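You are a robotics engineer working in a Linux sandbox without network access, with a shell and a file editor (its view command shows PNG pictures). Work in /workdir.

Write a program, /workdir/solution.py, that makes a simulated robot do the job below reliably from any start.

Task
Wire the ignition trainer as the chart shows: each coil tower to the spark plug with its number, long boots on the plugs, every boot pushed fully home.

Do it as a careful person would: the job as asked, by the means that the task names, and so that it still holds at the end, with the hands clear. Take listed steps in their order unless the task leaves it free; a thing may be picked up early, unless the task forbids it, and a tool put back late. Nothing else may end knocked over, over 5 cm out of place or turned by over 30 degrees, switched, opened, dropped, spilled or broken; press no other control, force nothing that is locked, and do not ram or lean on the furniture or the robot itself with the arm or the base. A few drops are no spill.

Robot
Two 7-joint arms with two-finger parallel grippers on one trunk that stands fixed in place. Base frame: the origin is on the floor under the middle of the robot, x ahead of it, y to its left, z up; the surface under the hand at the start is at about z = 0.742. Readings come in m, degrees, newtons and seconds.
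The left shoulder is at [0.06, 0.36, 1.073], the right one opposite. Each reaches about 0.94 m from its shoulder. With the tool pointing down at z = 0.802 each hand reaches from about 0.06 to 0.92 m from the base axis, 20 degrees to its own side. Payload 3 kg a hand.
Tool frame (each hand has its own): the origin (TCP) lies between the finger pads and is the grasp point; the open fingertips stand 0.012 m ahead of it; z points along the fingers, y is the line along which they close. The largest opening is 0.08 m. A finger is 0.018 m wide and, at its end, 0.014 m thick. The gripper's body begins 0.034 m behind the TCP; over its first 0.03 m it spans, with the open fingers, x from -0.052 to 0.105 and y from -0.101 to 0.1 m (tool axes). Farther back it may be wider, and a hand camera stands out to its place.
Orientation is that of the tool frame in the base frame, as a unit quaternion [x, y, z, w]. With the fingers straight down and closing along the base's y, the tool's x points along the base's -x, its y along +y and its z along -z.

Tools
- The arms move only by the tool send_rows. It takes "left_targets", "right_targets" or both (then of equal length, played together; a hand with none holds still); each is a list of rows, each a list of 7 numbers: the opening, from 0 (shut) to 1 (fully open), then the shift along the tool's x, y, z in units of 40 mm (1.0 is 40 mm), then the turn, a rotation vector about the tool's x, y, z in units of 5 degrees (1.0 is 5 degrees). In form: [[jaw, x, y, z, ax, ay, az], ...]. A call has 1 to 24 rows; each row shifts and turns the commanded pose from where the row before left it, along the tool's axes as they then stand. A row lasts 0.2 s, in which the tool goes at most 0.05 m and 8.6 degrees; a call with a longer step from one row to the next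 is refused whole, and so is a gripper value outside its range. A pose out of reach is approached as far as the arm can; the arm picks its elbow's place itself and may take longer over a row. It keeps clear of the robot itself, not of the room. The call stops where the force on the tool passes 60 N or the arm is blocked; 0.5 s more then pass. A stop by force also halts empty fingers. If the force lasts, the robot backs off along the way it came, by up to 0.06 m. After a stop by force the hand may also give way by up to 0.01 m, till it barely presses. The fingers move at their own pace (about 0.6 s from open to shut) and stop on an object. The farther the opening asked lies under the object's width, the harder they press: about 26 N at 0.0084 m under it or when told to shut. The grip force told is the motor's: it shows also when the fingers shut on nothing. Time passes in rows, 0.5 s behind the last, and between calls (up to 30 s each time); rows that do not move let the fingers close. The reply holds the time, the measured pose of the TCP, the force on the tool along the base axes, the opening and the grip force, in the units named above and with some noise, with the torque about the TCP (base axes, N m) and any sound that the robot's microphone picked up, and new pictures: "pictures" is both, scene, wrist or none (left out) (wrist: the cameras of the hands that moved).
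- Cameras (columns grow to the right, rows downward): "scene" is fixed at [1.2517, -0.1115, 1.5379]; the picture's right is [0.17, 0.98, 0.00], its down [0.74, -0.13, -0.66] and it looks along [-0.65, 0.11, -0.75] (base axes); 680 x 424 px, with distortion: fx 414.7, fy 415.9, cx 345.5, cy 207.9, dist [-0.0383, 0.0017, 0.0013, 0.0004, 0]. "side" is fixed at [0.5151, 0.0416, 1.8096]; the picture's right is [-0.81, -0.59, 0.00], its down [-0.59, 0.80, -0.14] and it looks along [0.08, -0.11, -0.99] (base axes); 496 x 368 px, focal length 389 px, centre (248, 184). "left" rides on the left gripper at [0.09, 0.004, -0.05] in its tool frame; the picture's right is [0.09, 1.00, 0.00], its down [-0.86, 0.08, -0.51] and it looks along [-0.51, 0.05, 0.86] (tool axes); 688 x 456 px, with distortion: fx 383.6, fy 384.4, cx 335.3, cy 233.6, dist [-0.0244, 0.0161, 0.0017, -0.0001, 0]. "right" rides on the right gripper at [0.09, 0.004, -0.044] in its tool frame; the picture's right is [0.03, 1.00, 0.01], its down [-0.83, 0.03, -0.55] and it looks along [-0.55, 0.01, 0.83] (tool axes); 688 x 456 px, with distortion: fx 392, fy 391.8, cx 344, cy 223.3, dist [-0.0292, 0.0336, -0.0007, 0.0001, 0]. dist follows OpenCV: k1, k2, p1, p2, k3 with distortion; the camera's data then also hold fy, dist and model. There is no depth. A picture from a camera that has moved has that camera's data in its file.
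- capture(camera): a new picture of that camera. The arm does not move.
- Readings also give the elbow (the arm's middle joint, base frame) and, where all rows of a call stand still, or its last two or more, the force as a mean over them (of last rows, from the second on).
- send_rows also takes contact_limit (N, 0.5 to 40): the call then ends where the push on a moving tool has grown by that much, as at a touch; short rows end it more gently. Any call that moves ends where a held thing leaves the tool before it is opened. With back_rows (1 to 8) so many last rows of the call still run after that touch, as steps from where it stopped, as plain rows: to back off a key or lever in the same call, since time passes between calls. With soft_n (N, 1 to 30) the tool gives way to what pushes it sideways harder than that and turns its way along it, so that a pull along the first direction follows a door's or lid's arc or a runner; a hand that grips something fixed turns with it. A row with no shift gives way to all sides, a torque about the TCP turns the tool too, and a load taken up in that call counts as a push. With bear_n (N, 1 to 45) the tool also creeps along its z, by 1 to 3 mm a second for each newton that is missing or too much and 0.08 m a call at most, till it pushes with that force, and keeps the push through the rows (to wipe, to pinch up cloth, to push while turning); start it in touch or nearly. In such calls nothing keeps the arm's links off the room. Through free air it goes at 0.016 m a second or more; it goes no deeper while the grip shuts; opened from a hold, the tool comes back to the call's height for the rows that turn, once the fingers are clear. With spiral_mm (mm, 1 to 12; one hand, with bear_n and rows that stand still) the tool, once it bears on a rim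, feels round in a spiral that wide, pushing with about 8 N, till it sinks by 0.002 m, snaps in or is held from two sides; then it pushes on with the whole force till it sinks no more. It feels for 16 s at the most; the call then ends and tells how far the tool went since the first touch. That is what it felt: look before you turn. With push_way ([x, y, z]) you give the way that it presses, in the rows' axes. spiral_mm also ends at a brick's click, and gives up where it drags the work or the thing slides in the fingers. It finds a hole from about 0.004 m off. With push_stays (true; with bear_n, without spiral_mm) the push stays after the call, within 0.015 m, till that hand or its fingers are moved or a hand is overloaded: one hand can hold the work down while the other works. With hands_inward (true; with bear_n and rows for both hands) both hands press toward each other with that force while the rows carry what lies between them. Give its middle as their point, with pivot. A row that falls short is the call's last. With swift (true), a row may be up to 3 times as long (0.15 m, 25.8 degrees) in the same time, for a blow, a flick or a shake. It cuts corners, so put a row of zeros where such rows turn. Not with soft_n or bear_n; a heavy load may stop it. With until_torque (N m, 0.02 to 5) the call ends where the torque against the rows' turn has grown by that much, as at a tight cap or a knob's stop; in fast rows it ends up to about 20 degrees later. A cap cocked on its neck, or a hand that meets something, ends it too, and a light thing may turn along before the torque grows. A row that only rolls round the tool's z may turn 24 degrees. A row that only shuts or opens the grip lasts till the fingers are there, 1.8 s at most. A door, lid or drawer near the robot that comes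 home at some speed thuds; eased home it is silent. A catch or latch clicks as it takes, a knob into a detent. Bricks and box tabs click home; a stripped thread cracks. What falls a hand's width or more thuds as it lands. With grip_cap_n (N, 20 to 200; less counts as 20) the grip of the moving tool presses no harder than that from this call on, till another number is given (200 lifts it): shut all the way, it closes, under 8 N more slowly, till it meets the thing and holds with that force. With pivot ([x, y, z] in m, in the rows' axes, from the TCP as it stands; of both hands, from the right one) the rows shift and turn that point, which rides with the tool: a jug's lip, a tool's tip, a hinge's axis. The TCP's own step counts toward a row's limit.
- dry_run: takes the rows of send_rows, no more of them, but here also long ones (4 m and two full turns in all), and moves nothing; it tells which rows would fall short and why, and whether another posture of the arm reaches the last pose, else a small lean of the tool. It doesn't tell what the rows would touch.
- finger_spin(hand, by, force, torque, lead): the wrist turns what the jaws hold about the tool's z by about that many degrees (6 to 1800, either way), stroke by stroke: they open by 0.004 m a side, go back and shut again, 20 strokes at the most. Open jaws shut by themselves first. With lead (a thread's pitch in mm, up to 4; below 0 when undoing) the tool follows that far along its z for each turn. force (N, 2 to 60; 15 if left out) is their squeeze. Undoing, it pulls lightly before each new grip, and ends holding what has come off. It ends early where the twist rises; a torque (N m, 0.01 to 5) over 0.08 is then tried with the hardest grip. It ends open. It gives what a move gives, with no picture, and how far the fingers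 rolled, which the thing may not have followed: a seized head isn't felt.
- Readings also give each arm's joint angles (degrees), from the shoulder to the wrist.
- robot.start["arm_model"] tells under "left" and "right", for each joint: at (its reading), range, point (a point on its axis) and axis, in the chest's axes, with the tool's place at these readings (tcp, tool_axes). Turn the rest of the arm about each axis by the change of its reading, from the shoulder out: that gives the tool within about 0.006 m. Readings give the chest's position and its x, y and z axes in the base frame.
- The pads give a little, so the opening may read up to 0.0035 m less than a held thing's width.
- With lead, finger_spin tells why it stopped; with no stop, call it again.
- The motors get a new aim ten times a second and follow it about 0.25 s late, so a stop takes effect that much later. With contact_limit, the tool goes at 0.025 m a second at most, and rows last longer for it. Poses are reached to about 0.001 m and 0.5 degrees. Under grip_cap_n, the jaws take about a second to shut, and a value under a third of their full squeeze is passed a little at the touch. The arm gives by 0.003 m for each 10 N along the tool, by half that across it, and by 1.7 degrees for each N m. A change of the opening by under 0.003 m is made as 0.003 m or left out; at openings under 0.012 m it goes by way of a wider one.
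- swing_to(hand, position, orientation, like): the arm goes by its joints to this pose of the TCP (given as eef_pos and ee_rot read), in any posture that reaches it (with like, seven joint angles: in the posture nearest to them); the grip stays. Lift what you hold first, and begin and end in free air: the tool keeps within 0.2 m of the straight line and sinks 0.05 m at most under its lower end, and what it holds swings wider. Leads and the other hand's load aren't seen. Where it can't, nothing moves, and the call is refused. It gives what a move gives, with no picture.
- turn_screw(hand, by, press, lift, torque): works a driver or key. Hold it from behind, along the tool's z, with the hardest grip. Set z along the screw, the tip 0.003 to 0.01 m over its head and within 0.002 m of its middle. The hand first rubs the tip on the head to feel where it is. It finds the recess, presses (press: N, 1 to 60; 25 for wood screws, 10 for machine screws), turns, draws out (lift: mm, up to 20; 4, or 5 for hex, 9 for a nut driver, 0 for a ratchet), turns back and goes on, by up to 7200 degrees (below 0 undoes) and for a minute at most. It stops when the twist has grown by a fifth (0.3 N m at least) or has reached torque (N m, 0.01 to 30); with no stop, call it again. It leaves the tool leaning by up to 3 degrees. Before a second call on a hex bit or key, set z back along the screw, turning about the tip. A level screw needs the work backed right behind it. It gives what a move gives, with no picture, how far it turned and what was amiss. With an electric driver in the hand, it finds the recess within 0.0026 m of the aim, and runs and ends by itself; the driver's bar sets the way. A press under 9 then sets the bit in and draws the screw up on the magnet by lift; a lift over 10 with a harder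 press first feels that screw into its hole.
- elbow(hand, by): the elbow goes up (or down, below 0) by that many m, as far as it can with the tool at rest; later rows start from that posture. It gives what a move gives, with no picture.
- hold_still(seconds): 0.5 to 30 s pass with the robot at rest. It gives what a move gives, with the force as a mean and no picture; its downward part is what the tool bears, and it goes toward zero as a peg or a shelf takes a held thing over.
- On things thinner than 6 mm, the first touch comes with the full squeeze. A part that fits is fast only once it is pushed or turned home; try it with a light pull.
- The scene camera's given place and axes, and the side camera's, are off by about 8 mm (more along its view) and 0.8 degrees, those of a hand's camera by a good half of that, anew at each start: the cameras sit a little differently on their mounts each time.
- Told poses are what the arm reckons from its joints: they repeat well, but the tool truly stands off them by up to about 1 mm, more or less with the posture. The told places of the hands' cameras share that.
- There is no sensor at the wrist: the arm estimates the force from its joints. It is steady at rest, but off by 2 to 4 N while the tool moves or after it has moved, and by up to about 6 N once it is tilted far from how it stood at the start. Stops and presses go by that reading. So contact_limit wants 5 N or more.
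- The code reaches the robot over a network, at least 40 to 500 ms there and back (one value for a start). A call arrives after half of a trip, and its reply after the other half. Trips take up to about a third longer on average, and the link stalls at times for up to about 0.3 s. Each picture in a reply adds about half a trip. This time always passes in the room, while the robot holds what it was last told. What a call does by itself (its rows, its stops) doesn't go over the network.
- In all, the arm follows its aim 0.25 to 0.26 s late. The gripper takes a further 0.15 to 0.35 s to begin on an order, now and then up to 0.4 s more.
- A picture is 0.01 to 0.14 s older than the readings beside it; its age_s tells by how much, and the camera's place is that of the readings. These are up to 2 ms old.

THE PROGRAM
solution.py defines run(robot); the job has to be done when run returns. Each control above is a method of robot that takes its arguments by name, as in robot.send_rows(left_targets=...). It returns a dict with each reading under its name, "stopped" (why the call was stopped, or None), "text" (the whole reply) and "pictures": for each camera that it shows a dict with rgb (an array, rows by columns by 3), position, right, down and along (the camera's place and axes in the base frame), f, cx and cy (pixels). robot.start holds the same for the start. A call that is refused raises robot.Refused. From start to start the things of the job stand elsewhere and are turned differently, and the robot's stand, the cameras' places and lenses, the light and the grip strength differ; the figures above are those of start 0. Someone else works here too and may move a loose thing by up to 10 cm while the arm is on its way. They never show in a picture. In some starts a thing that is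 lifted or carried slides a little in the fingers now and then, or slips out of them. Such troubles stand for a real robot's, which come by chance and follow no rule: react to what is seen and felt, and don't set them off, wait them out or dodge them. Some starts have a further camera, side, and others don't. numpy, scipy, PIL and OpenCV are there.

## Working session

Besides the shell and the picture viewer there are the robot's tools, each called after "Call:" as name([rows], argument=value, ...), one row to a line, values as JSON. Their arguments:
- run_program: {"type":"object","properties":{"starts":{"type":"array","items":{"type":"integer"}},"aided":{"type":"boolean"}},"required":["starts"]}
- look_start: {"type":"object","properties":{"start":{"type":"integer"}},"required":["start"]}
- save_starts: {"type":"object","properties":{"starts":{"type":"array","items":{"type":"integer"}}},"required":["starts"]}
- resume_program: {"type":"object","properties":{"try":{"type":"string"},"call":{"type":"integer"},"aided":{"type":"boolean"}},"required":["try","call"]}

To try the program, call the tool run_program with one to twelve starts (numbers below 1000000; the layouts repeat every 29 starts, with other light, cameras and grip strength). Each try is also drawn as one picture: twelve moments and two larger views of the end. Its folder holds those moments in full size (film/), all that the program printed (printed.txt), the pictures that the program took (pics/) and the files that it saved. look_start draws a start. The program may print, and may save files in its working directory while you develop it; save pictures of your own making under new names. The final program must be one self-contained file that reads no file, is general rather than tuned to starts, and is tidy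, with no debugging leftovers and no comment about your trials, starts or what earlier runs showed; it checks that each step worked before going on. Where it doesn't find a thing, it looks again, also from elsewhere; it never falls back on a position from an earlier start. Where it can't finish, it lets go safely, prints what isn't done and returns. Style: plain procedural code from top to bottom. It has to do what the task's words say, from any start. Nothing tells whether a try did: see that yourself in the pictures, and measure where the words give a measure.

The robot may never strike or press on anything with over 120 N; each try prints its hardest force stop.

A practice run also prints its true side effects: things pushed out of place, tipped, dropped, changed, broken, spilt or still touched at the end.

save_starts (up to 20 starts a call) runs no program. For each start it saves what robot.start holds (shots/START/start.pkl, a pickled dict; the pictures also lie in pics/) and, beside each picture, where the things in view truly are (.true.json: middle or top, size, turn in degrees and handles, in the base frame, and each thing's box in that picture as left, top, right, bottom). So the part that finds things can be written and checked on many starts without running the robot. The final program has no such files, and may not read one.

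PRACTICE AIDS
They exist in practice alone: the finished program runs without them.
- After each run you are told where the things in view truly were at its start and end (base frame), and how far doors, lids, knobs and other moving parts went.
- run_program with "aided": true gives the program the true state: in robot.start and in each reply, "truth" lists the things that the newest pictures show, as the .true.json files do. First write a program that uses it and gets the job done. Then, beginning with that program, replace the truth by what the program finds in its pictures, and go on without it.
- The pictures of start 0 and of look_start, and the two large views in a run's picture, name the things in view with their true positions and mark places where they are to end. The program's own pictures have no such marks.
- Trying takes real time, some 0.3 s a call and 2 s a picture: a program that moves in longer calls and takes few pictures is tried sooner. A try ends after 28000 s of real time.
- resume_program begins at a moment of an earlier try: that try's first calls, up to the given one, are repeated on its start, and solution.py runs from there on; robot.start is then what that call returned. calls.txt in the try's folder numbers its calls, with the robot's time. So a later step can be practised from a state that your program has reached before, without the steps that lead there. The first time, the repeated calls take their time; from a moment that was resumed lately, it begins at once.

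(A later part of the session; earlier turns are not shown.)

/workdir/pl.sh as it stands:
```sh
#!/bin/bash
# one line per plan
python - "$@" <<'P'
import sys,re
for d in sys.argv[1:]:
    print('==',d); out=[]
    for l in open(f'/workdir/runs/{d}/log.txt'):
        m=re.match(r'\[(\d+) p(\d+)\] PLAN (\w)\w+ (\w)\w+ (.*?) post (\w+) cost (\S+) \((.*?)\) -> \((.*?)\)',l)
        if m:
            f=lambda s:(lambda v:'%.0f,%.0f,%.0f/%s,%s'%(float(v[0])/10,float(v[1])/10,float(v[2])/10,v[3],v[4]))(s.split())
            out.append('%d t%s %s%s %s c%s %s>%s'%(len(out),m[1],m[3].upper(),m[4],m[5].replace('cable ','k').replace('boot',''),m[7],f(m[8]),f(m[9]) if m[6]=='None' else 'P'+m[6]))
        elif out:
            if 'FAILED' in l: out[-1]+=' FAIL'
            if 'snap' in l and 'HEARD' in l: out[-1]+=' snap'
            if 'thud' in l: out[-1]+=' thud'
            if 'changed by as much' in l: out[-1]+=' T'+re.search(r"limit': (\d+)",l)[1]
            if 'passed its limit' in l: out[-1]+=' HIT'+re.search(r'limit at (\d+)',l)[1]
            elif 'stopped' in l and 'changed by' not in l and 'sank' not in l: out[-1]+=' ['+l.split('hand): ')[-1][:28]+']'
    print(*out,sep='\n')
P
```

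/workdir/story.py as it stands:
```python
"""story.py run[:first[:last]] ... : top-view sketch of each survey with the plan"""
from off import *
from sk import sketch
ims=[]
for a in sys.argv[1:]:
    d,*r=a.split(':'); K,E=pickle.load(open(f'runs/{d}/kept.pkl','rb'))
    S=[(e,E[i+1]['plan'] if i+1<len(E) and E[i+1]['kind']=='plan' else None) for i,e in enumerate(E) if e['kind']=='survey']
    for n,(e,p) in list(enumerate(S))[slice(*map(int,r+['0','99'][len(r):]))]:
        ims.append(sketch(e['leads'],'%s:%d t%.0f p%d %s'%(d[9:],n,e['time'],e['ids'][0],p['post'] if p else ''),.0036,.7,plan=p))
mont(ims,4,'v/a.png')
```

Call:
run_program(starts=[95,75,59,69,58,61,62,64,65,67,68,70])

```text
start 95: the program ran to its end; ended at 2794 s after 1010 calls; force stops 0; side effects: none; picture: runs/033_start95/film.png
truly, at the start (base frame, m): ignition lead middle [0.382, 0.157, 0.751]; long boot middle [0.364, 0.035, 0.755], turned -138.0 degrees; short boot middle [0.428, 0.027, 0.757], turned 177.0 degrees; ignition lead middle [0.352, -0.273, 0.753]; long boot middle [0.382, -0.209, 0.756], turned -83.0 degrees; short boot middle [0.378, -0.163, 0.762], turned 18.0 degrees; ignition lead middle [0.428, -0.547, 0.755]; long boot middle [0.37, -0.44, 0.755], turned 20.0 degrees; short boot middle [0.386, -0.425, 0.758], turned 12.0 degrees; ignition lead middle [0.63, 0.16, 0.755]; long boot middle [0.59, 0.053, 0.755], turned 157.0 degrees; short boot middle [0.619, 0.026, 0.758], turned -173.0 degrees; ignition lead middle [0.577, -0.14, 0.751]; long boot middle [0.469, -0.199, 0.755], turned 164.0 degrees; short boot middle [0.522, -0.268, 0.757], turned 73.0 degrees; ignition lead middle [0.511, -0.554, 0.756]
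truly, at the end (base frame, m): ignition lead middle [0.526, 0.029, 0.789]; long boot middle [0.62, 0.133, 0.799], turned 140.0 degrees; short boot middle [0.638, -0.064, 0.799], turned 94.0 degrees; ignition lead middle [0.555, -0.253, 0.782]; long boot middle [0.645, -0.405, 0.799], turned -91.0 degrees; short boot middle [0.639, -0.102, 0.799], turned -82.0 degrees; ignition lead middle [0.533, -0.266, 0.792]; long boot middle [0.642, -0.345, 0.799], turned 95.0 degrees; short boot middle [0.643, -0.185, 0.799], turned 97.0 degrees; ignition lead middle [0.549, -0.083, 0.793]; long boot middle [0.623, 0.073, 0.799], turned -84.0 degrees; short boot middle [0.645, -0.229, 0.799], turned 93.0 degrees; ignition lead middle [0.527, -0.066, 0.774]; long boot middle [0.625, 0.013, 0.799], turned -146.0 degrees; short boot middle [0.641, -0.146, 0.799], turned 121.0 degrees; ignition lead middle [0.531, -0.372, 0.78]
All six leads are fitted.
time 2794 plans 36 failed 8 pics 311

start 75: the program ran to its end; ended at 1482 s after 618 calls; force stops 0; side effects: none; picture: runs/033_start75/film.png
truly, at the start (base frame, m): ignition lead middle [0.416, 0.221, 0.738]; long boot middle [0.293, 0.204, 0.742], turned 142.0 degrees; short boot middle [0.303, 0.149, 0.744], turned 88.0 degrees; ignition lead middle [0.353, -0.09, 0.738]; long boot middle [0.31, 0.035, 0.742], turned -161.0 degrees; short boot middle [0.413, 0.037, 0.744], turned 91.0 degrees; ignition lead middle [0.331, -0.401, 0.738]; long boot middle [0.259, -0.296, 0.742], turned -128.0 degrees; short boot middle [0.311, -0.27, 0.744], turned -179.0 degrees; ignition lead middle [0.573, 0.211, 0.765]; long boot middle [0.531, 0.113, 0.743], turned 138.0 degrees; short boot middle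 [0.555, 0.081, 0.746], turned 176.0 degrees; ignition lead middle [0.491, 0.078, 0.738]; long boot middle [0.474, -0.04, 0.742], turned -136.0 degrees; short boot middle [0.52, -0.055, 0.744], turned 105.0 degrees; ignition lead middle [0.4, -0.348, 0.74]
truly, at the end (base frame, m): ignition lead middle [0.45, 0.137, 0.77]; long boot middle [0.547, 0.234, 0.786], turned -91.0 degrees; short boot middle [0.555, 0.037, 0.786], turned 34.0 degrees; ignition lead middle [0.441, -0.165, 0.767]; long boot middle [0.544, -0.245, 0.786], turned -83.0 degrees; short boot middle [0.554, -0.084, 0.786], turned -170.0 degrees; ignition lead middle [0.461, -0.151, 0.787]; long boot middle [0.544, -0.304, 0.786], turned 161.0 degrees; short boot middle [0.555, -0.001, 0.786], turned 94.0 degrees; ignition lead middle [0.458, 0.022, 0.785]; long boot middle [0.547, 0.174, 0.786], turned 88.0 degrees; short boot middle [0.555, -0.129, 0.786], turned 89.0 degrees; ignition lead middle [0.444, 0.038, 0.763]; long boot middle [0.547, 0.115, 0.786], turned -97.0 degrees; short boot middle [0.555, -0.046, 0.786], turned 96.0 degrees; ignition lead middle [0.448, -0.265, 0.765]
All six leads are fitted.
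time 1482 plans 16 failed 1 pics 173

start 59: the program ran to its end; ended at 1721 s after 602 calls; force stops 0; side effects: none; picture: runs/033_start59/film.png
truly, at the start (base frame, m): ignition lead middle [0.331, 0.323, 0.752]; long boot middle [0.279, 0.213, 0.756], turned -168.0 degrees; short boot middle [0.327, 0.187, 0.758], turned 141.0 degrees; ignition lead middle [0.454, -0.046, 0.759]; long boot middle [0.363, 0.036, 0.757], turned -142.0 degrees; short boot middle [0.377, 0.061, 0.759], turned -126.0 degrees; ignition lead middle [0.334, -0.345, 0.752]; long boot middle [0.307, -0.223, 0.756], turned -150.0 degrees; short boot middle [0.355, -0.213, 0.758], turned 148.0 degrees; ignition lead middle [0.564, 0.347, 0.752]; long boot middle [0.475, 0.261, 0.756], turned -167.0 degrees; short boot middle [0.509, 0.225, 0.758], turned 115.0 degrees; ignition lead middle [0.491, -0.052, 0.756]; long boot middle [0.534, -0.163, 0.757], turned 18.0 degrees; short boot middle [0.567, -0.158, 0.759], turned -30.0 degrees; ignition lead middle [0.571, -0.399, 0.752]
truly, at the end (base frame, m): ignition lead middle [0.455, 0.076, 0.789]; long boot middle [0.562, 0.152, 0.8], turned 84.0 degrees; short boot middle [0.566, -0.009, 0.8], turned 87.0 degrees; ignition lead middle [0.469, -0.111, 0.798]; long boot middle [0.548, -0.267, 0.8], turned 102.0 degrees; short boot middle [0.567, 0.036, 0.8], turned -124.0 degrees; ignition lead middle [0.452, -0.224, 0.784]; long boot middle [0.546, -0.327, 0.8], turned -86.0 degrees; short boot middle [0.562, -0.13, 0.8], turned 88.0 degrees; ignition lead middle [0.467, 0.177, 0.781]; long boot middle [0.566, 0.271, 0.8], turned 95.0 degrees; short boot middle [0.568, 0.074, 0.8], turned 90.0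 degrees; ignition lead middle [0.463, 0.062, 0.79]; long boot middle [0.564, 0.211, 0.8], turned 60.0 degrees; short boot middle [0.562, -0.091, 0.8], turned 83.0 degrees; ignition lead middle [0.454, -0.121, 0.775]
All six leads are fitted.
time 1721 plans 19 failed 1 pics 178

start 69: the program ran to its end; ended at 1362 s after 529 calls; force stops 0; side effects: none; picture: runs/033_start69/film.png
truly, at the start (base frame, m): ignition lead middle [0.53, 0.307, 0.743]; long boot middle [0.481, 0.192, 0.747], turned -157.0 degrees; short boot middle [0.538, 0.171, 0.748], turned 143.0 degrees; ignition lead middle [0.542, -0.052, 0.743]; long boot middle [0.481, 0.056, 0.747], turned -140.0 degrees; short boot middle [0.544, 0.084, 0.748], turned 129.0 degrees; ignition lead middle [0.414, -0.305, 0.743]; long boot middle [0.412, -0.18, 0.747], turned -161.0 degrees; short boot middle [0.461, -0.179, 0.748], turned 136.0 degrees; ignition lead middle [0.639, 0.27, 0.743]; long boot middle [0.594, 0.144, 0.747], turned -109.0 degrees; short boot middle [0.705, 0.146, 0.748], turned 161.0 degrees; ignition lead middle [0.68, -0.006, 0.743]; long boot middle [0.606, -0.103, 0.747], turned -158.0 degrees; short boot middle [0.643, -0.135, 0.748], turned 74.0 degrees; ignition lead middle [0.574, -0.358, 0.743]
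truly, at the end (base frame, m): ignition lead middle [0.608, 0.041, 0.79]; long boot middle [0.722, 0.174, 0.791], turned 152.0 degrees; short boot middle [0.669, -0.125, 0.791], turned 74.0 degrees; ignition lead middle [0.552, -0.14, 0.768]; long boot middle [0.637, -0.236, 0.79], turned -67.0 degrees; short boot middle [0.678, -0.081, 0.791], turned -73.0 degrees; ignition lead middle [0.537, -0.236, 0.783]; long boot middle [0.614, -0.354, 0.79], turned -71.0 degrees; short boot middle [0.662, -0.162, 0.791], turned 85.0 degrees; ignition lead middle [0.62, 0.156, 0.768]; long boot middle [0.734, 0.232, 0.79], turned 144.0 degrees; short boot middle [0.702, 0.038, 0.791], turned 72.0 degrees; ignition lead middle [0.593, 0.06, 0.77]; long boot middle [0.709, 0.115, 0.791], turned 127.0 degrees; short boot middle [0.685, -0.043, 0.791], turned 77.0 degrees; ignition lead middle [0.574, -0.128, 0.787]
All six leads are fitted.
time 1362 plans 16 failed 2 pics 149

start 58: the program ran to its end; ended at 1416 s after 552 calls; force stops 0; side effects: none; picture: runs/033_start58/film.png
truly, at the start (base frame, m): ignition lead middle [0.623, 0.306, 0.747]; long boot middle [0.547, 0.208, 0.751], turned -159.0 degrees; short boot middle [0.585, 0.178, 0.752], turned 123.0 degrees; ignition lead middle [0.605, -0.13, 0.747]; long boot middle [0.515, -0.058, 0.751], turned -120.0 degrees; short boot middle [0.601, -0.001, 0.752], turned 112.0 degrees; ignition lead middle [0.493, -0.35, 0.747]; long boot middle [0.477, -0.222, 0.751], turned -157.0 degrees; short boot middle [0.558, -0.231, 0.752], turned 63.0 degrees; ignition lead middle [0.815, 0.286, 0.747]; long boot middle [0.715, 0.212, 0.751], turned 175.0 degrees; short boot middle [0.74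, 0.189, 0.752], turned 89.0 degrees; ignition lead middle [0.731, 0.026, 0.747]; long boot middle [0.687, -0.09, 0.751], turned -152.0 degrees; short boot middle [0.732, -0.108, 0.752], turned 139.0 degrees; ignition lead middle [0.658, -0.355, 0.747]
truly, at the end (base frame, m): ignition lead middle [0.677, 0.083, 0.772]; long boot middle [0.794, 0.141, 0.794], turned 124.0 degrees; short boot middle [0.769, -0.018, 0.794], turned 76.0 degrees; ignition lead middle [0.661, -0.109, 0.778]; long boot middle [0.708, -0.269, 0.794], turned -99.0 degrees; short boot middle [0.778, 0.025, 0.794], turned -52.0 degrees; ignition lead middle [0.619, -0.211, 0.78]; long boot middle [0.695, -0.328, 0.794], turned -62.0 degrees; short boot middle [0.744, -0.137, 0.794], turned 91.0 degrees; ignition lead middle [0.69, 0.068, 0.789]; long boot middle [0.806, 0.199, 0.794], turned -101.0 degrees; short boot middle [0.752, -0.099, 0.795], turned -82.0 degrees; ignition lead middle [0.702, 0.181, 0.786]; long boot middle [0.819, 0.258, 0.794], turned 69.0 degrees; short boot middle [0.787, 0.063, 0.794], turned 77.0 degrees; ignition lead middle [0.636, -0.11, 0.771]
All six leads are fitted.
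time 1416 plans 17 failed 3 pics 158

start 61: the program ran to its end; ended at 1640 s after 585 calls; force stops 0; side effects: none; picture: runs/033_start61/film.png
truly, at the start (base frame, m): ignition lead middle [0.356, 0.193, 0.752]; long boot middle [0.375, 0.07, 0.756], turned -113.0 degrees; short boot middle [0.423, 0.078, 0.757], turned 169.0 degrees; ignition lead middle [0.521, -0.14, 0.752]; long boot middle [0.438, -0.047, 0.756], turned -121.0 degrees; short boot middle [0.474, -0.015, 0.757], turned 177.0 degrees; ignition lead middle [0.543, -0.47, 0.752]; long boot middle [0.488, -0.355, 0.756], turned -154.0 degrees; short boot middle [0.553, -0.336, 0.757], turned 157.0 degrees; ignition lead middle [0.541, 0.206, 0.752]; long boot middle [0.464, 0.101, 0.756], turned -166.0 degrees; short boot middle [0.572, 0.067, 0.757], turned 175.0 degrees; ignition lead middle [0.677, -0.016, 0.752]; long boot middle [0.652, -0.136, 0.756], turned -136.0 degrees; short boot middle [0.699, -0.148, 0.757], turned 103.0 degrees; ignition lead middle [0.688, -0.401, 0.752]
truly, at the end (base frame, m): ignition lead middle [0.583, 0.035, 0.8]; long boot middle [0.629, 0.203, 0.799], turned -54.0 degrees; short boot middle [0.709, -0.09, 0.799], turned 103.0 degrees; ignition lead middle [0.607, -0.151, 0.776]; long boot middle [0.725, -0.205, 0.799], turned -34.0 degrees; short boot middle [0.698, -0.047, 0.799], turned 107.0 degrees; ignition lead middle [0.636, -0.247, 0.791]; long boot middle [0.755, -0.321, 0.799], turned 28.0 degrees; short boot middle [0.718, -0.127, 0.799], turned 103.0 degrees; ignition lead middle [0.561, 0.045, 0.777]; long boot middle [0.643, 0.144, 0.799], turned -122.0 degrees; short boot middle [0.689, -0.009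, 0.799], turned -80.0 degrees; ignition lead middle [0.543, 0.143, 0.785]; long boot middle [0.615, 0.261, 0.799], turned 157.0 degrees; short boot middle [0.67, 0.071, 0.799], turned 103.0 degrees; ignition lead middle [0.623, -0.133, 0.795]
All six leads are fitted.
time 1640 plans 17 failed 1 pics 159

start 62: the program ran to its end; ended at 1469 s after 540 calls; force stops 0; side effects: none; picture: runs/033_start62/film.png
truly, at the start (base frame, m): ignition lead middle [0.441, 0.297, 0.748]; long boot middle [0.347, 0.21, 0.752], turned -156.0 degrees; short boot middle [0.404, 0.167, 0.753], turned 117.0 degrees; ignition lead middle [0.406, -0.077, 0.748]; long boot middle [0.326, 0.019, 0.752], turned -124.0 degrees; short boot middle [0.39, 0.06, 0.753], turned 126.0 degrees; ignition lead middle [0.407, -0.436, 0.763]; long boot middle [0.367, -0.322, 0.752], turned 18.0 degrees; short boot middle [0.395, -0.307, 0.754], turned 1.0 degrees; ignition lead middle [0.565, 0.283, 0.748]; long boot middle [0.519, 0.169, 0.752], turned -17.0 degrees; short boot middle [0.563, 0.148, 0.753], turned 92.0 degrees; ignition lead middle [0.485, 0.105, 0.748]; long boot middle [0.448, -0.006, 0.752], turned -64.0 degrees; short boot middle [0.49, -0.032, 0.753], turned 81.0 degrees; ignition lead middle [0.472, -0.458, 0.758]
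truly, at the end (base frame, m): ignition lead middle [0.507, -0.103, 0.784]; long boot middle [0.614, -0.248, 0.796], turned 77.0 degrees; short boot middle [0.599, 0.055, 0.796], turned 95.0 degrees; ignition lead middle [0.501, -0.117, 0.776]; long boot middle [0.61, -0.188, 0.795], turned -62.0 degrees; short boot middle [0.606, -0.028, 0.796], turned 91.0 degrees; ignition lead middle [0.504, 0.07, 0.796]; long boot middle [0.576, 0.229, 0.795], turned -179.0 degrees; short boot middle [0.61, -0.072, 0.795], turned 100.0 degrees; ignition lead middle [0.482, 0.183, 0.783]; long boot middle [0.571, 0.289, 0.795], turned 129.0 degrees; short boot middle [0.596, 0.093, 0.796], turned 94.0 degrees; ignition lead middle [0.484, 0.086, 0.772]; long boot middle [0.58, 0.17, 0.795], turned -164.0 degrees; short boot middle [0.602, 0.011, 0.795], turned 114.0 degrees; ignition lead middle [0.521, -0.221, 0.774]
All six leads are fitted.
time 1469 plans 16 failed 1 pics 149

start 64: the program ran to its end; ended at 1521 s after 524 calls; force stops 0; side effects: none; picture: runs/033_start64/film.png
truly, at the start (base frame, m): ignition lead middle [0.469, 0.35, 0.75]; long boot middle [0.371, 0.272, 0.751], turned 166.0 degrees; short boot middle [0.408, 0.233, 0.751], turned 135.0 degrees; ignition lead middle [0.319, -0.03, 0.745]; long boot middle [0.335, 0.093, 0.749], turned -155.0 degrees; short boot middle [0.362, 0.093, 0.751], turned 145.0 degrees; ignition lead middle [0.375, -0.333, 0.745]; long boot middle [0.291, -0.227, 0.749], turned -138.0 degrees; short boot middle [0.411, -0.196, 0.751], turned 112.0 degrees; ignition lead middle [0.506, 0.361, 0.75]; long boot middle [0.512, 0.236, 0.752], turned -153.0 degrees; short boot middle [0.554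, 0.239, 0.751], turned -170.0 degrees; ignition lead middle [0.419, 0.055, 0.745]; long boot middle [0.421, -0.073, 0.749], turned 28.0 degrees; short boot middle [0.466, -0.053, 0.751], turned -165.0 degrees; ignition lead middle [0.467, -0.386, 0.745]
truly, at the end (base frame, m): ignition lead middle [0.499, 0.058, 0.784]; long boot middle [0.59, 0.206, 0.793], turned -93.0 degrees; short boot middle [0.586, -0.097, 0.793], turned 83.0 degrees; ignition lead middle [0.491, -0.116, 0.792]; long boot middle [0.569, -0.272, 0.793], turned 86.0 degrees; short boot middle [0.592, 0.03, 0.793], turned 88.0 degrees; ignition lead middle [0.474, -0.227, 0.779]; long boot middle [0.566, -0.332, 0.793], turned 60.0 degrees; short boot middle [0.584, -0.135, 0.793], turned 87.0 degrees; ignition lead middle [0.494, 0.173, 0.771]; long boot middle [0.593, 0.266, 0.793], turned -97.0 degrees; short boot middle [0.593, 0.069, 0.793], turned -81.0 degrees; ignition lead middle [0.484, 0.062, 0.774]; long boot middle [0.587, 0.146, 0.793], turned 94.0 degrees; short boot middle [0.59, -0.014, 0.793], turned 89.0 degrees; ignition lead middle [0.473, -0.126, 0.769]
All six leads are fitted.
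time 1521 plans 15 failed 1 pics 146

start 65: the program ran to its end; ended at 1357 s after 504 calls; force stops 0; side effects: none; picture: runs/033_start65/film.png
truly, at the start (base frame, m): ignition lead middle [0.425, 0.3, 0.737]; long boot middle [0.398, 0.178, 0.741], turned -134.0 degrees; short boot middle [0.446, 0.168, 0.742], turned 148.0 degrees; ignition lead middle [0.416, -0.083, 0.737]; long boot middle [0.436, 0.039, 0.741], turned -146.0 degrees; short boot middle [0.484, 0.031, 0.742], turned 115.0 degrees; ignition lead middle [0.484, -0.386, 0.737]; long boot middle [0.428, -0.274, 0.741], turned -136.0 degrees; short boot middle [0.472, -0.253, 0.742], turned 162.0 degrees; ignition lead middle [0.605, 0.207, 0.737]; long boot middle [0.623, 0.085, 0.741], turned 6.0 degrees; short boot middle [0.671, 0.091, 0.742], turned 170.0 degrees; ignition lead middle [0.605, 0.034, 0.737]; long boot middle [0.622, -0.086, 0.741], turned -122.0 degrees; short boot middle [0.671, -0.084, 0.742], turned 119.0 degrees; ignition lead middle [0.591, -0.411, 0.737]
truly, at the end (base frame, m): ignition lead middle [0.594, 0.079, 0.786]; long boot middle [0.676, 0.228, 0.784], turned -82.0 degrees; short boot middle [0.701, -0.075, 0.784], turned 89.0 degrees; ignition lead middle [0.607, -0.101, 0.782]; long boot middle [0.702, -0.25, 0.784], turned -132.0 degrees; short boot middle [0.694, 0.052, 0.784], turned 98.0 degrees; ignition lead middle [0.603, -0.216, 0.77]; long boot middle [0.705, -0.311, 0.784], turned -65.0 degrees; short boot middle [0.703, -0.113, 0.784], turned 93.0 degrees; ignition lead middle [0.587, 0.176, 0.785]; long boot middle [0.673, 0.286, 0.784], turned -115.0 degrees; short boot middle [0.692, 0.091, 0.784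], turned 91.0 degrees; ignition lead middle [0.569, 0.085, 0.763]; long boot middle [0.679, 0.168, 0.784], turned -59.0 degrees; short boot middle [0.697, 0.008, 0.784], turned 90.0 degrees; ignition lead middle [0.591, -0.118, 0.761]
All six leads are fitted.
time 1357 plans 15 failed 1 pics 150

start 67: the program ran to its end; ended at 1398 s after 469 calls; force stops 0; side effects: none; picture: runs/033_start67/film.png
truly, at the start (base frame, m): ignition lead middle [0.49, 0.293, 0.738]; long boot middle [0.441, 0.172, 0.742], turned -117.0 degrees; short boot middle [0.53, 0.163, 0.743], turned 151.0 degrees; ignition lead middle [0.574, -0.028, 0.738]; long boot middle [0.49, 0.064, 0.742], turned -120.0 degrees; short boot middle [0.526, 0.097, 0.743], turned 178.0 degrees; ignition lead middle [0.547, -0.335, 0.738]; long boot middle [0.477, -0.233, 0.742], turned -128.0 degrees; short boot middle [0.518, -0.205, 0.743], turned 170.0 degrees; ignition lead middle [0.665, 0.39, 0.738]; long boot middle [0.576, 0.298, 0.742], turned -169.0 degrees; short boot middle [0.644, 0.258, 0.743], turned 127.0 degrees; ignition lead middle [0.613, 0.148, 0.738]; long boot middle [0.64, 0.024, 0.742], turned -87.0 degrees; short boot middle [0.692, 0.041, 0.743], turned 172.0 degrees; ignition lead middle [0.671, -0.359, 0.738]
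truly, at the end (base frame, m): ignition lead middle [0.628, 0.073, 0.782]; long boot middle [0.7, 0.231, 0.785], turned -86.0 degrees; short boot middle [0.731, -0.07, 0.785], turned 96.0 degrees; ignition lead middle [0.623, -0.114, 0.764]; long boot middle [0.732, -0.186, 0.785], turned -63.0 degrees; short boot middle [0.728, -0.026, 0.785], turned 128.0 degrees; ignition lead middle [0.639, -0.1, 0.782]; long boot middle [0.736, -0.246, 0.785], turned -76.0 degrees; short boot middle [0.722, 0.057, 0.785], turned 94.0 degrees; ignition lead middle [0.608, 0.085, 0.761]; long boot middle [0.705, 0.171, 0.785], turned -121.0 degrees; short boot middle [0.725, 0.012, 0.785], turned 90.0 degrees; ignition lead middle [0.604, 0.186, 0.777]; long boot middle [0.696, 0.291, 0.785], turned 120.0 degrees; short boot middle [0.718, 0.095, 0.785], turned 88.0 degrees; ignition lead middle [0.637, -0.215, 0.763]
All six leads are fitted.
time 1398 plans 13 failed 0 pics 130

start 68: the program ran to its end; ended at 1294 s after 495 calls; force stops 0; side effects: none; picture: runs/033_start68/film.png
truly, at the start (base frame, m): ignition lead middle [0.464, 0.208, 0.745]; long boot middle [0.358, 0.139, 0.749], turned 168.0 degrees; short boot middle [0.39, 0.099, 0.75], turned 92.0 degrees; ignition lead middle [0.369, -0.191, 0.745]; long boot middle [0.343, -0.054, 0.749], turned -175.0 degrees; short boot middle [0.447, -0.086, 0.75], turned 94.0 degrees; ignition lead middle [0.311, -0.423, 0.745]; long boot middle [0.32, -0.298, 0.749], turned -165.0 degrees; short boot middle [0.367, -0.304, 0.75], turned 156.0 degrees; ignition lead middle [0.591, 0.273, 0.746]; long boot middle [0.574, 0.141, 0.749], turned 20.0 degrees; short boot middle [0.64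, 0.155, 0.75], turned 61.0 degrees; ignition lead middle [0.499, 0.02, 0.745]; long boot middle [0.49, -0.104, 0.749], turned -130.0 degrees; short boot middle [0.539, -0.107, 0.75], turned 158.0 degrees; ignition lead middle [0.45, -0.351, 0.745]
truly, at the end (base frame, m): ignition lead middle [0.527, -0.015, 0.788]; long boot middle [0.619, 0.133, 0.792], turned 89.0 degrees; short boot middle [0.61, -0.17, 0.792], turned 83.0 degrees; ignition lead middle [0.504, -0.194, 0.772]; long boot middle [0.595, -0.285, 0.792], turned -77.0 degrees; short boot middle [0.613, -0.125, 0.792], turned -142.0 degrees; ignition lead middle [0.515, -0.188, 0.793]; long boot middle [0.591, -0.345, 0.792], turned -93.0 degrees; short boot middle [0.617, -0.043, 0.792], turned 100.0 degrees; ignition lead middle [0.523, 0.1, 0.785]; long boot middle [0.622, 0.193, 0.792], turned 92.0 degrees; short boot middle [0.619, -0.004, 0.792], turned 90.0 degrees; ignition lead middle [0.509, 0.0, 0.77]; long boot middle [0.615, 0.073, 0.792], turned 173.0 degrees; short boot middle [0.615, -0.087, 0.793], turned 76.0 degrees; ignition lead middle [0.498, -0.3, 0.77]
All six leads are fitted.
time 1294 plans 14 failed 0 pics 138

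start 70: the program ran to its end; ended at 1348 s after 521 calls; force stops 0; side effects: none; picture: runs/033_start70/film.png
truly, at the start (base frame, m): ignition lead middle [0.432, 0.273, 0.748]; long boot middle [0.389, 0.157, 0.75], turned 170.0 degrees; short boot middle [0.43, 0.14, 0.752], turned -143.0 degrees; ignition lead middle [0.363, -0.126, 0.746]; long boot middle [0.384, -0.004, 0.75], turned -166.0 degrees; short boot middle [0.432, -0.012, 0.751], turned 123.0 degrees; ignition lead middle [0.397, -0.457, 0.746]; long boot middle [0.392, -0.333, 0.75], turned -164.0 degrees; short boot middle [0.441, -0.331, 0.751], turned 132.0 degrees; ignition lead middle [0.49, 0.24, 0.751]; long boot middle [0.596, 0.176, 0.75], turned 42.0 degrees; short boot middle [0.582, 0.149, 0.752], turned 23.0 degrees; ignition lead middle [0.545, -0.038, 0.746]; long boot middle [0.485, -0.146, 0.75], turned -150.0 degrees; short boot middle [0.528, -0.17, 0.751], turned 132.0 degrees; ignition lead middle [0.501, -0.474, 0.746]
truly, at the end (base frame, m): ignition lead middle [0.569, 0.015, 0.79]; long boot middle [0.667, 0.159, 0.793], turned -29.0 degrees; short boot middle [0.646, -0.143, 0.794], turned 75.0 degrees; ignition lead middle [0.551, -0.156, 0.796]; long boot middle [0.621, -0.317, 0.793], turned -100.0 degrees; short boot middle [0.659, -0.016, 0.793], turned 88.0 degrees; ignition lead middle [0.527, -0.268, 0.78]; long boot middle [0.614, -0.377, 0.793], turned -67.0 degrees; short boot middle [0.643, -0.181, 0.793], turned 83.0 degrees; ignition lead middle [0.538, 0.029, 0.772]; long boot middle [0.66, 0.1, 0.793], turned -88.0 degrees; short boot middle [0.654, -0.061, 0.793], turned 86.0 degrees; ignition lead middle [0.564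, 0.13, 0.789]; long boot middle [0.671, 0.219, 0.793], turned 83.0 degrees; short boot middle [0.662, 0.022, 0.793], turned 81.0 degrees; ignition lead middle [0.532, -0.167, 0.77]
All six leads are fitted.
time 1348 plans 15 failed 0 pics 146
```

```bash
cd /workdir && ./pl.sh 033_start95; for d in runs/033_*; do echo $d $(grep -c SHED $d/log.txt) shed $(grep -c 'HEARD.*thud' $d/log.txt) thud $(grep -c 'HEARD.*pop' $d/log.txt) pop $(grep -c 'HEARD.*snap' $d/log.txt) snap $(grep -c 'left the tool' $d/log.txt) left $(grep -c REFUSED $d/log.txt) refused; done
```

```text
== 033_start95
0 t88 Ll k128 c-18.9 -3,37,1/-67,0>-8,56,6/227,0
1 t169 Ll  c-15.6 -18,-2,1/209,0>P2 snap
2 t274 Ls k412 c-62.5 -17,34,1/40,0>-17,12,6/-132,0 thud
3 t352 Ls k369 c-57.0 -6,13,3/152,-15>-18,30,6/250,-15
4 t430 Ls k412 c-56.8 -15,32,2/236,0>-16,36,6/250,0
5 t494 Ls k412 c-54.4 -15,32,2/236,0>-24,30,6/280,0
6 t561 Ls  c-64.4 -22,35,2/265,-26>P8 T8 FAIL
7 t612 Ls  c-61.9 -22,35,2/265,-27>P8 T8 FAIL
8 t668 Ls  c-59.5 -22,35,2/265,-26>P8 T8 FAIL
9 t719 Ls  c-56.9 -22,35,2/265,-25>P8 T8 FAIL
10 t767 Ls  c-54.4 -22,35,2/265,-26>P8 T8 FAIL
11 t817 Ls  c-51.9 -22,35,2/264,-25>P8 T8 FAIL
12 t871 Ls k355 c-51.4 -22,25,1/273,0>-23,25,6/280,0
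13 t935 Ls  c-49.9 -22,34,2/264,-25>P8 T8 FAIL
14 t985 Ls k369 c-48.5 -22,25,1/271,0>-18,30,6/250,0
15 t1054 Ls k412 c-47.2 -15,32,2/235,0>-13,41,6/245,0
16 t1124 Ls k412 c-45.0 -15,31,2/239,0>-16,36,6/250,0
17 t1190 Ls k412 c-42.7 -15,32,2/236,0>-24,30,6/280,0
18 t1256 Ls  c-47.0 -22,35,2/265,-26>P8 T8 FAIL
19 t1309 Ls k355 c-40.2 -22,25,1/275,0>-18,25,6/250,0
20 t1371 Ls  c-59.5 -13,34,1/54,2>P8 snap
21 t1459 Rl  c-14.3 -9,-26,2/67,8>P5 snap
22 t1556 Rs  c-70.2 -13,-10,1/67,-0>P11 snap
23 t1632 Ll  c-11.6 -27,2,2/270,-31>P7 snap
24 t1730 Rs k412 c-61.3 -6,11,5/-51,0>-22,19,6/122,0 T30 T36 T29
25 t1804 Ls k341 c-58.9 -24,13,1/265,0>-21,12,6/277,0
26 t1866 Ls k412 c-56.6 -22,18,2/253,0>-22,19,6/280,0
27 t1929 Ls k412 c-54.1 -22,19,2/251,0>-22,24,6/280,0
28 t1994 Rs  c-63.9 -21,28,2/68,-2>P4 T8 snap
29 t2090 Ll  c-3.1 -19,45,1/201,0>P1 snap
30 t2188 Ls  c-63.2 -13,40,2/230,-32>P10 snap
31 t2305 Ll  c-1.9 -28,21,1/276,1>P0 snap
32 t2398 Ls  c-70.4 -11,51,1/56,-1>P6 snap
33 t2488 Rl k128 c8.1 -23,-42,1/-67,0>-20,-52,6/275,0
34 t2562 Rl  c-1.3 -20,-36,1/90,1>P3 snap
35 t2656 Rs  c-67.2 -15,-39,1/284,0>P9 snap
runs/033_start58 1 shed 2 thud 0 pop 12 snap 2 left 0 refused
runs/033_start59 0 shed 0 thud 0 pop 12 snap 0 left 0 refused
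runs/033_start61 0 shed 0 thud 0 pop 12 snap 0 left 0 refused
runs/033_start62 0 shed 0 thud 0 pop 12 snap 0 left 0 refused
runs/033_start64 0 shed 0 thud 0 pop 12 snap 0 left 0 refused
runs/033_start65 0 shed 0 thud 0 pop 12 snap 1 left 0 refused
runs/033_start67 0 shed 1 thud 0 pop 12 snap 0 left 0 refused
runs/033_start68 0 shed 0 thud 0 pop 12 snap 0 left 0 refused
runs/033_start69 0 shed 1 thud 0 pop 12 snap 1 left 0 refused
runs/033_start70 0 shed 0 thud 0 pop 12 snap 0 left 0 refused
runs/033_start75 0 shed 0 thud 0 pop 12 snap 0 left 0 refused
runs/033_start95 1 shed 1 thud 0 pop 12 snap 0 left 0 refused
```

```bash
cd /workdir && awk '/^\[5[56][0-9] /,/^\[720 /' runs/033_start95/log.txt | grep -v survey | cut -c1-200 | head -40; awk '/^\[274 /,/^\[561 /' runs/033_start95/log.txt | grep -E 'survey|PLAN' | cut -c1-260
```

```text
[561 p64] PLAN left short boot post 8 cost -64.4 (-216.8 346.4 16.7 265 -26 0) -> (-28.3 19.0 59.5 180 -25 0) [  5.6 -70. ]
[567 p65] boot again (-218.9 324.8 9.4 85 1) (-218.8 324.7 9.5 84 0) 0.99 0.91
[574 p65]     left (-217.3 343.4 22.1 -95 -25 0) F [-0. -1.  4.] gap 0.0284 {'contact_limit': 8} stopped in row 19 (left hand): the force on the tool changed by as much as was asked; the commanded pos
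[578 p65]     left (-219.2 323.1 66.9 -95 -25 0) F [-1. -1. -1.] gap 0.0284 {'contact_limit': 15}  
[584 p65]     left (-225.0 266.5 186.8 -95 -25 0) F [-1. -0. -0.] gap 0.0284 {'contact_limit': 15}  
[584 p66] snag? 59 59
[584 p66] FAILED
[612 p72] PLAN left short boot post 8 cost -61.9 (-216.8 346.3 16.8 265 -27 0) -> (-28.2 19.0 59.4 180 -25 0) [  8.1 -70. ]
[618 p73] boot again (-218.8 324.8 9.3 85 2) (-218.7 324.7 9.4 84 1) 0.98 0.9
[625 p73]     left (-216.7 342.9 22.1 -96 -25 0) F [-1. -0.  3.] gap 0.0284 {'contact_limit': 8} stopped in row 19 (left hand): the force on the tool changed by as much as was asked; the commanded pos
[630 p73]     left (-219.3 322.7 66.5 -96 -25 0) F [-1. -1. -1.] gap 0.0284 {'contact_limit': 15}  
[636 p73]     left (-225.3 266.8 186.9 -96 -25 0) F [-0. -0. -1.] gap 0.0284 {'contact_limit': 15}  
[636 p74] snag? 144 144
[636 p74] FAILED
[641 p74] swing left [-142.4, 63.4, 122.8, 133.2, -48.9, 93.1, -0.2]
[645 p74] swung left [-42.4, -26.0, -0.5, 138.4, -0.3, 67.6, -42.8]
[668 p80] PLAN left short boot post 8 cost -59.5 (-217.0 345.9 16.7 265 -26 0) -> (-28.1 19.0 59.2 180 -25 0) [ 10.5 -70. ]
[673 p81] boot again (-218.9 324.3 9.7 85 1) (-218.9 324.1 9.8 85 -0) 1.0 0.89
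[679 p81]     left (-216.7 342.5 22.4 -95 -25 0) F [-0. -0.  1.] gap 0.0281 {'contact_limit': 8} stopped in row 18 (left hand): the force on the tool changed by as much as was asked; the commanded pos
[684 p81]     left (-219.2 322.1 67.4 -95 -25 0) F [-0. -1.  0.] gap 0.0281 {'contact_limit': 15}  
[690 p81]     left (-224.3 266.7 188.1 -95 -24 -0) F [-1.  0.  0.] gap 0.0281 {'contact_limit': 15}  
[690 p82] snag? 202 202
[690 p82] FAILED
[717 p88] swing right [-6.2, -30.7, -32.2, 137.3, -16.5, 70.7, -28.6]
[719 p88] swung right [-41.7, -26.0, -1.0, 138.3, -0.8, 67.6, -42.1]
[719 p88] PLAN left short boot post 8 cost -56.9 (-217.2 346.1 16.7 265 -25 0) -> (-28.2 19.0 59.3 180 -25 0) [ 13.1 -70. ]
[724 p89] boot again (-219.1 324.4 9.9 85 -0) (-219.1 324.3 9.7 86 0) 1.0 0.9
[731 p89]     left (-217.4 343.7 22.4 -95 -25 0) F [-0. -0.  2.] gap 0.0284 {'contact_limit': 8} stopped in row 19 (left hand): the force on the tool changed by as much as was asked; the commanded pos
[736 p89]     left (-218.4 322.0 67.0 -95 -25 -0) F [ 0.  0. -1.] gap 0.0284 {'contact_limit': 15}  
[742 p89]     left (-223.1 266.5 186.9 -95 -25 -0) F [-1.  1.  0.] gap 0.0284 {'contact_limit': 15}  
[742 p90] snag? 0 0
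[742 p90] FAILED
[767 p96] PLAN left short boot post 8 cost -54.4 (-217.3 346.2 16.7 265 -26 0) -> (-28.2 19.0 59.4 180 -25 0) [ 15.6 -70. ]
[772 p97] boot again (-219.1 324.6 9.5 85 1) (-219.0 324.4 9.9 85 -0) 0.98 0.89
[779 p97]     left (-216.9 343.1 22.2 -95 -25 0) F [-1. -1.  4.] gap 0.0275 {'contact_limit': 8} stopped in row 18 (left hand): the force on the tool changed by as much as was asked; the commanded pos
[783 p97]     left (-219.0 322.5 67.3 -95 -25 0) F [-1.  0.  0.] gap 0.0275 {'contact_limit': 15}  
[789 p97]     left (-224.2 267.8 186.7 -95 -25 0) F [ 0. -1.  1.] gap 0.0275 {'contact_limit': 15}  
[789 p98] snag? 0 0
[789 p98] FAILED
[817 p104] PLAN left short boot post 8 cost -51.9 (-216.9 345.9 16.7 264 -25 0) -> (-28.2 19.0 59.3 180 -25 0) [ 18.1 -70. ]
[274 p32] PLAN left short cable 412 post None cost -62.5 (-174.0 344.7 13.0 40 0 0) -> (-168.1 117.8 55.0 -132 0 0) [  0.9 -70.    0.8]
[337 p40] survey 6 P2 -1,10:0.8 g26 m26 | =-28,-29:0.8 -26,-26:1.0 g24 m18 | =-10,-30:0.9 -7,-31:0.9 g23 m16 | =-29,-3:0.8 -27,-0:1.0 g23 m23 | -28,24:1.0 -17,24:1.1 g27 m27 | -16,46:1.0 -9,37:1.0 g26 m26
[352 p40] PLAN left short cable 369 post None cost -57.0 (-60.8 130.2 31.9 152 -15 0) -> (-175.7 304.9 55.0 250 -15 0) [  2.4 -70.    3.6]
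[419 p48] survey 6 P2 -14,34:1.0 g31 m31 | =-28,-29:0.8 -26,-26:1.0 g24 m18 | =-10,-30:0.8 -7,-31:0.9 g23 m16 | =-29,-3:0.8 -27,-0:1.0 g23 m23 | =-28,24:1.0 -17,24:1.0 g27 m27 | =-16,46:1.0 -9,37:1.0 g26 m26
[430 p48] PLAN left short cable 412 post None cost -56.8 (-151.1 323.0 16.4 236 0 0) -> (-159.4 358.8 55.0 250 0 0) [  0.5 -70.    3.8]
[481 p56] survey 6 P2 -14,34:1.0 g31 m31 | =-28,-29:0.8 -26,-26:1.0 g24 m18 | =-10,-30:0.8 -7,-31:0.9 g23 m16 | =-29,-3:0.8 -27,-0:1.0 g23 m23 | =-28,24:0.9 -17,24:1.0 g27 m27 | =-16,46:1.0 -9,37:1.0 g26 m26
[494 p56] PLAN left short cable 412 post None cost -54.4 (-149.4 322.1 16.4 236 0 0) -> (-240.7 302.0 55.0 280 0 0) [  0.5 -70.    4.4]
[548 p64] survey 6 P2 -22,32:0.9 g32 m32 | =-28,-29:0.8 -26,-26:1.0 g24 m18 | =-10,-30:0.8 -7,-31:0.9 g23 m16 | =-29,-3:0.8 -27,-0:1.0 g23 m23 | =-28,24:1.0 -17,24:1.0 g27 m27 | =-16,46:1.0 -9,37:1.0 g26 m26
[561 p64] PLAN left short boot post 8 cost -64.4 (-216.8 346.4 16.7 265 -26 0) -> (-28.3 19.0 59.5 180 -25 0) [  5.6 -70. ]
```

```bash
cd /workdir && python story.py 033_start95:2:7
```

```text
(no output)
```

View /workdir/v/a.png

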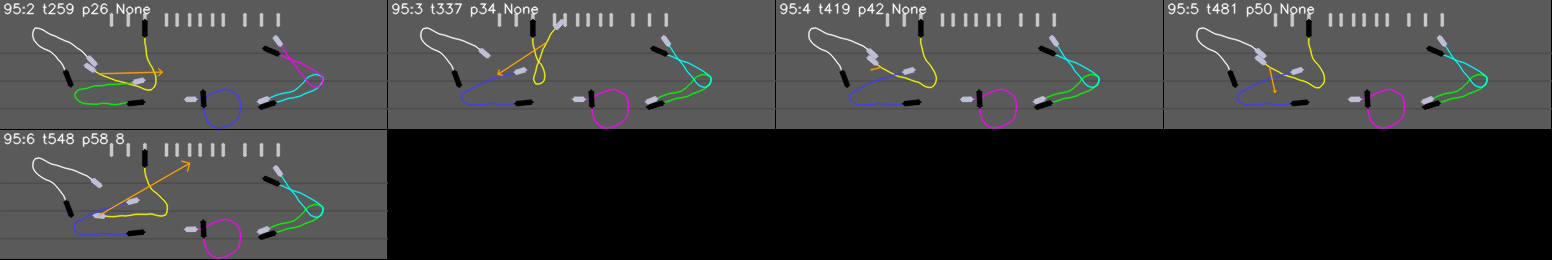

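```bash
cd /workdir && ./pl.sh 033_start58 033_start69 033_start59 033_start61 033_start75 033_start62 033_start64 033_start65 033_start67 | grep -v 'P[0-9]* snap$'
```

```text
== 033_start58
0 t80 Ll rake135 c-14.2 -6,9,2/180,-33>-12,9,2/180,-33
1 t134 Ll k99 c-15.5 -12,6,1/295,0>-16,42,6/382,0
4 t367 Ll k128 c-7.5 -4,37,1/89,-15>-19,34,6/227,-15
5 t444 Rl  c-0.8 -24,-7,1/151,0>P4 thud [the held thing left the tool] FAIL
14 t1172 Ll  c-1.1 -5,48,2/23,15>P0 thud [the held thing left the tool] FAIL
== 033_start69
0 t80 Ll rake135 c-14.2 -2,10,2/180,-33>-12,10,2/180,-33
1 t135 Ll k170 c-12.0 -13,13,1/239,0>-23,50,6/677,0
2 t209 Rl  c-14.4 -15,-24,1/129,1>P5 thud [the held thing left the tool] FAIL
5 t422 Rl k28 c-8.6 -13,-27,1/124,0>-12,-44,6/400,0
== 033_start59
2 t262 Rl k128 c-12.3 3,-41,2/93,15>-10,-4,6/503,15 T8 FAIL
3 t311 Rl k156 c-10.8 5,-43,1/77,0>-7,-5,6/506,0
4 t390 Ll k213 c-1.5 -13,5,1/-133,-15>-11,32,6/363,-15
9 t828 Rs  c6.1 -19,-20,1/87,-0>-22,-56,2/630,-0
12 t1077 Ls  c7.6 -23,21,1/269,-3>-22,56,2/90,-3
15 t1323 Rl k28 c27.0 -21,7,1/-160,-15>-8,-49,6/322,-15
16 t1427 Rl k99 c8.1 -13,-42,1/143,0>-9,-42,6/478,0
18 t1583 Rs  c-67.6 -14,-44,1/286,-3>P7 T8 snap
== 033_start61
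0 t88 Ll rake85 c-15.3 -2,1,2/180,-33>-12,1,2/180,-33
1 t148 Ll k57 c-12.3 -12,-2,1/261,0>-18,45,6/640,0
3 t328 Ls  c-68.9 -17,47,2/79,-1>P8
4 t465 Ls k355 c-61.4 -11,15,3/-63,0>-13,16,6/-95,0
8 t786 Rl k28 c-4.0 -16,-31,1/-68,0>-6,-46,6/480,0
== 033_start75
0 t72 Ll k213 c-16.7 2,36,7/-28,0>-15,35,6/199,0
1 t142 Ll rake85 c-12.2 -7,14,2/180,-33>-12,14,2/180,-33
2 t192 Ll  c-10.1 -15,3,1/253,-1>P2 T8 snap
4 t383 Rl k28 c-1.9 -17,-21,1/82,0>-12,-44,6/400,0
13 t1218 Rs k312 c10.0 -20,-32,2/291,-30>-16,-41,6/794,-30
== 033_start62
0 t80 Ll rake43 c-12.3 -4,25,2/180,-33>-12,25,2/180,-33
1 t141 Ll k85 c-12.1 -11,29,1/243,0>-15,42,6/359,0
3 t304 Ls  c-63.7 -17,39,1/68,-0>P8 T8 snap
12 t1085 Rl k99 c9.9 -22,-41,1/101,0>-20,-45,6/418,0
13 t1158 Rl k57 c12.3 -10,-48,1/40,0>-17,-20,6/520,0
== 033_start64
3 t401 Ls  c-66.0 -13,46,2/296,-27>P8 T8 FAIL
4 t451 Ls  c-62.0 -12,46,2/275,-21>P8 T8 snap
5 t550 Rl  c-9.2 -14,-24,1/96,0>P3 T8 snap
9 t925 Rs  c5.7 -17,-16,1/89,-1>-2,-41,2/410,-1
12 t1190 Rl k99 c8.7 -30,-1,1/79,0>-6,-44,6/638,0
== 033_start65
0 t84 Ll k99 c-17.2 -11,22,1/-41,0>-10,54,6/224,0
1 t159 Rl k114 c-11.8 -12,6,1/125,0>-16,-2,6/424,0
9 t849 Rs  c-70.3 -13,-50,2/295,4>P11 [the held thing left the tool] FAIL
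== 033_start67
2 t283 Ll k43 c-13.3 -12,10,1/292,0>-21,51,6/580,0
3 t366 Ll  c-7.4 -14,30,1/246,0>P2 thud snap
4 t465 Ls  c-65.0 -13,43,2/49,9>P8 T8 snap
10 t1054 Ls  c-66.0 -17,50,2/256,-28>P10 T8 snap
```

```bash
cd /workdir && awk '/^\[328 /,/^\[465 /' runs/033_start61/log.txt | cut -c1-210 | head -70
```

```text
[328 p39] swung right [-42.0, -26.1, -0.9, 138.4, -0.4, 67.7, -42.5]
[328 p39] PLAN left short boot post 8 cost -68.9 (-166.3 471.1 24.4 79 -1 0) -> (-25.0 19.0 59.5 0 0 0) [  1.1 -70. ]
[332 p40] boot again (-171.2 446.4 18.0 79 -1) (-170.5 446.6 17.1 79 -2) 0.83 0.76
[340 p40]     left (-165.6 471.8 24.8 79 -2 -0) F [ 1. -1.  2.] gap 0.0276 {'contact_limit': 8}  
[341 p40] shut depth 8.4 (7.0) squeeze 0.6 40.0
[346 p40]     left (-165.8 472.3 129.6 79 -2 0) F [ 2. -2.  1.] gap 0.0182 {'contact_limit': 15}  
[368 p40]     left (-23.8 19.8 131.7 0 0 -0) F [ 1.  2. -0.] gap 0.018 {'contact_limit': 15}  
[371 p40]     left (-25.5 18.6 61.1 -0 0 0) F [ 2. -1.  2.] gap 0.018 {'contact_limit': 12}  
[372 p40]     left (-20.9 19.9 60.2 0 -0 0) F [ 1. -0. -0.] gap 0.018 {'contact_limit': 15}  
[382 p40]     left (-4.1 20.8 59.4 -1 -1 1) F [-0.  0.  1.] gap 0.0168 {'bear_n': 20, 'spiral_mm': 6} stopped in row 4 (left hand): it sank and bears again, or is held from two sides; the commanded pose is now 
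[382 p40] off (-8.1 1.8 -1.5 -1 -1 1)
[383 p40]  ramp (-4.0 20.7 59.3 -1 -2 1) 10
[384 p40]  ramp (-4.0 20.3 59.1 -1 -2 1) 21
[385 p40]  ramp (-3.6 19.5 58.3 -1 -2 1) 29
[386 p40]  ramp (-2.0 18.6 59.3 -1 -2 1) 34
[388 p40]  ramp (-2.0 18.6 59.3 -1 -2 1) 40
[388 p40]  ramp (-1.9 18.6 59.3 -1 -2 1) 43
[390 p40]  ramp (-1.9 18.6 59.3 -1 -2 1) 47
[391 p40]  ramp (-1.9 18.6 59.3 -1 -3 1) 48
[392 p40]  ramp (-1.9 18.6 59.3 -1 -3 1) 48
[393 p40]  ramp (-1.9 18.6 59.4 -1 -3 1) 48
[394 p40]  ramp (-1.9 18.6 59.4 -1 -3 1) 48
[395 p40]  ramp (-1.8 18.6 59.4 -1 -4 1) 49
[396 p40]  ramp (-1.8 18.6 59.4 -0 -4 1) 49
[397 p40]  ramp (-1.8 18.6 59.5 -1 -4 1) 50
[398 p40]  ramp (-1.7 18.5 59.5 -1 -4 2) 50
[398 p40] pushed (-1.7 18.5 59.5 -1 -4 2) 50 False
[404 p40]     left (8.2 19.4 108.6 -1 -1 1) F [1. 0. 1.] gap 0.0276 {'contact_limit': 15}  
[409 p40]     left (9.7 18.3 200.1 -1 -2 1) F [ 3. -0.  1.] gap 0.0276 {'contact_limit': 15}  
[409 p41] snag? 4003 0
[412 p42] home? 8 None False
[418 p42]     left (-33.8 17.9 57.0 0 8 -0) F [ 1. -1.  1.] gap 0.0276 {'contact_limit': 10}  
[420 p42]  ramp (-30.2 17.4 56.9 0 8 -0) -1
[421 p42]  ramp (-26.3 18.4 57.2 0 8 -0) -1
[422 p42]  ramp (-22.1 18.9 56.3 0 8 -0) -1
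[423 p42]  ramp (-17.9 18.2 56.4 0 8 -0) -1
[423 p42] pushed (-17.9 18.2 56.4 0 8 -0) -1 False
[429 p42]     left (-24.3 18.2 105.9 0 8 -0) F [2. 0. 0.] gap 0.0274 {'contact_limit': 15}  
[434 p42]     left (-37.0 18.4 199.5 0 8 -0) F [ 1. -1.  2.] gap 0.0274 {'contact_limit': 15}  
[434 p43] snag? 4041 0
[436 p43]     left (-37.0 19.0 169.7 0 8 -0) F [ 2. -0.  2.] gap 0.0274 {'contact_limit': 15}  
[449 p49] survey 6 P2 -7,9:0.9 g30 m30 | -16,39:1.0 -1,48:0.9 g28 m28 | -25,1:0.9 -21,5:1.0 g27 m27 | -17,-29:0.9 -7,-24:0.9 g27 m27 | -29,20:0.9 -24,19:1.0 g26 m26 | -28,-30:0.9 -21,-29:1.0 g26 m26
[465 p49] PLAN left short cable 355 post None cost -61.4 (-111.2 148.2 30.7 -63 0 0) -> (-134.9 164.3 55.0 -95 0 0) [  2.6 -70.    0.1]
```

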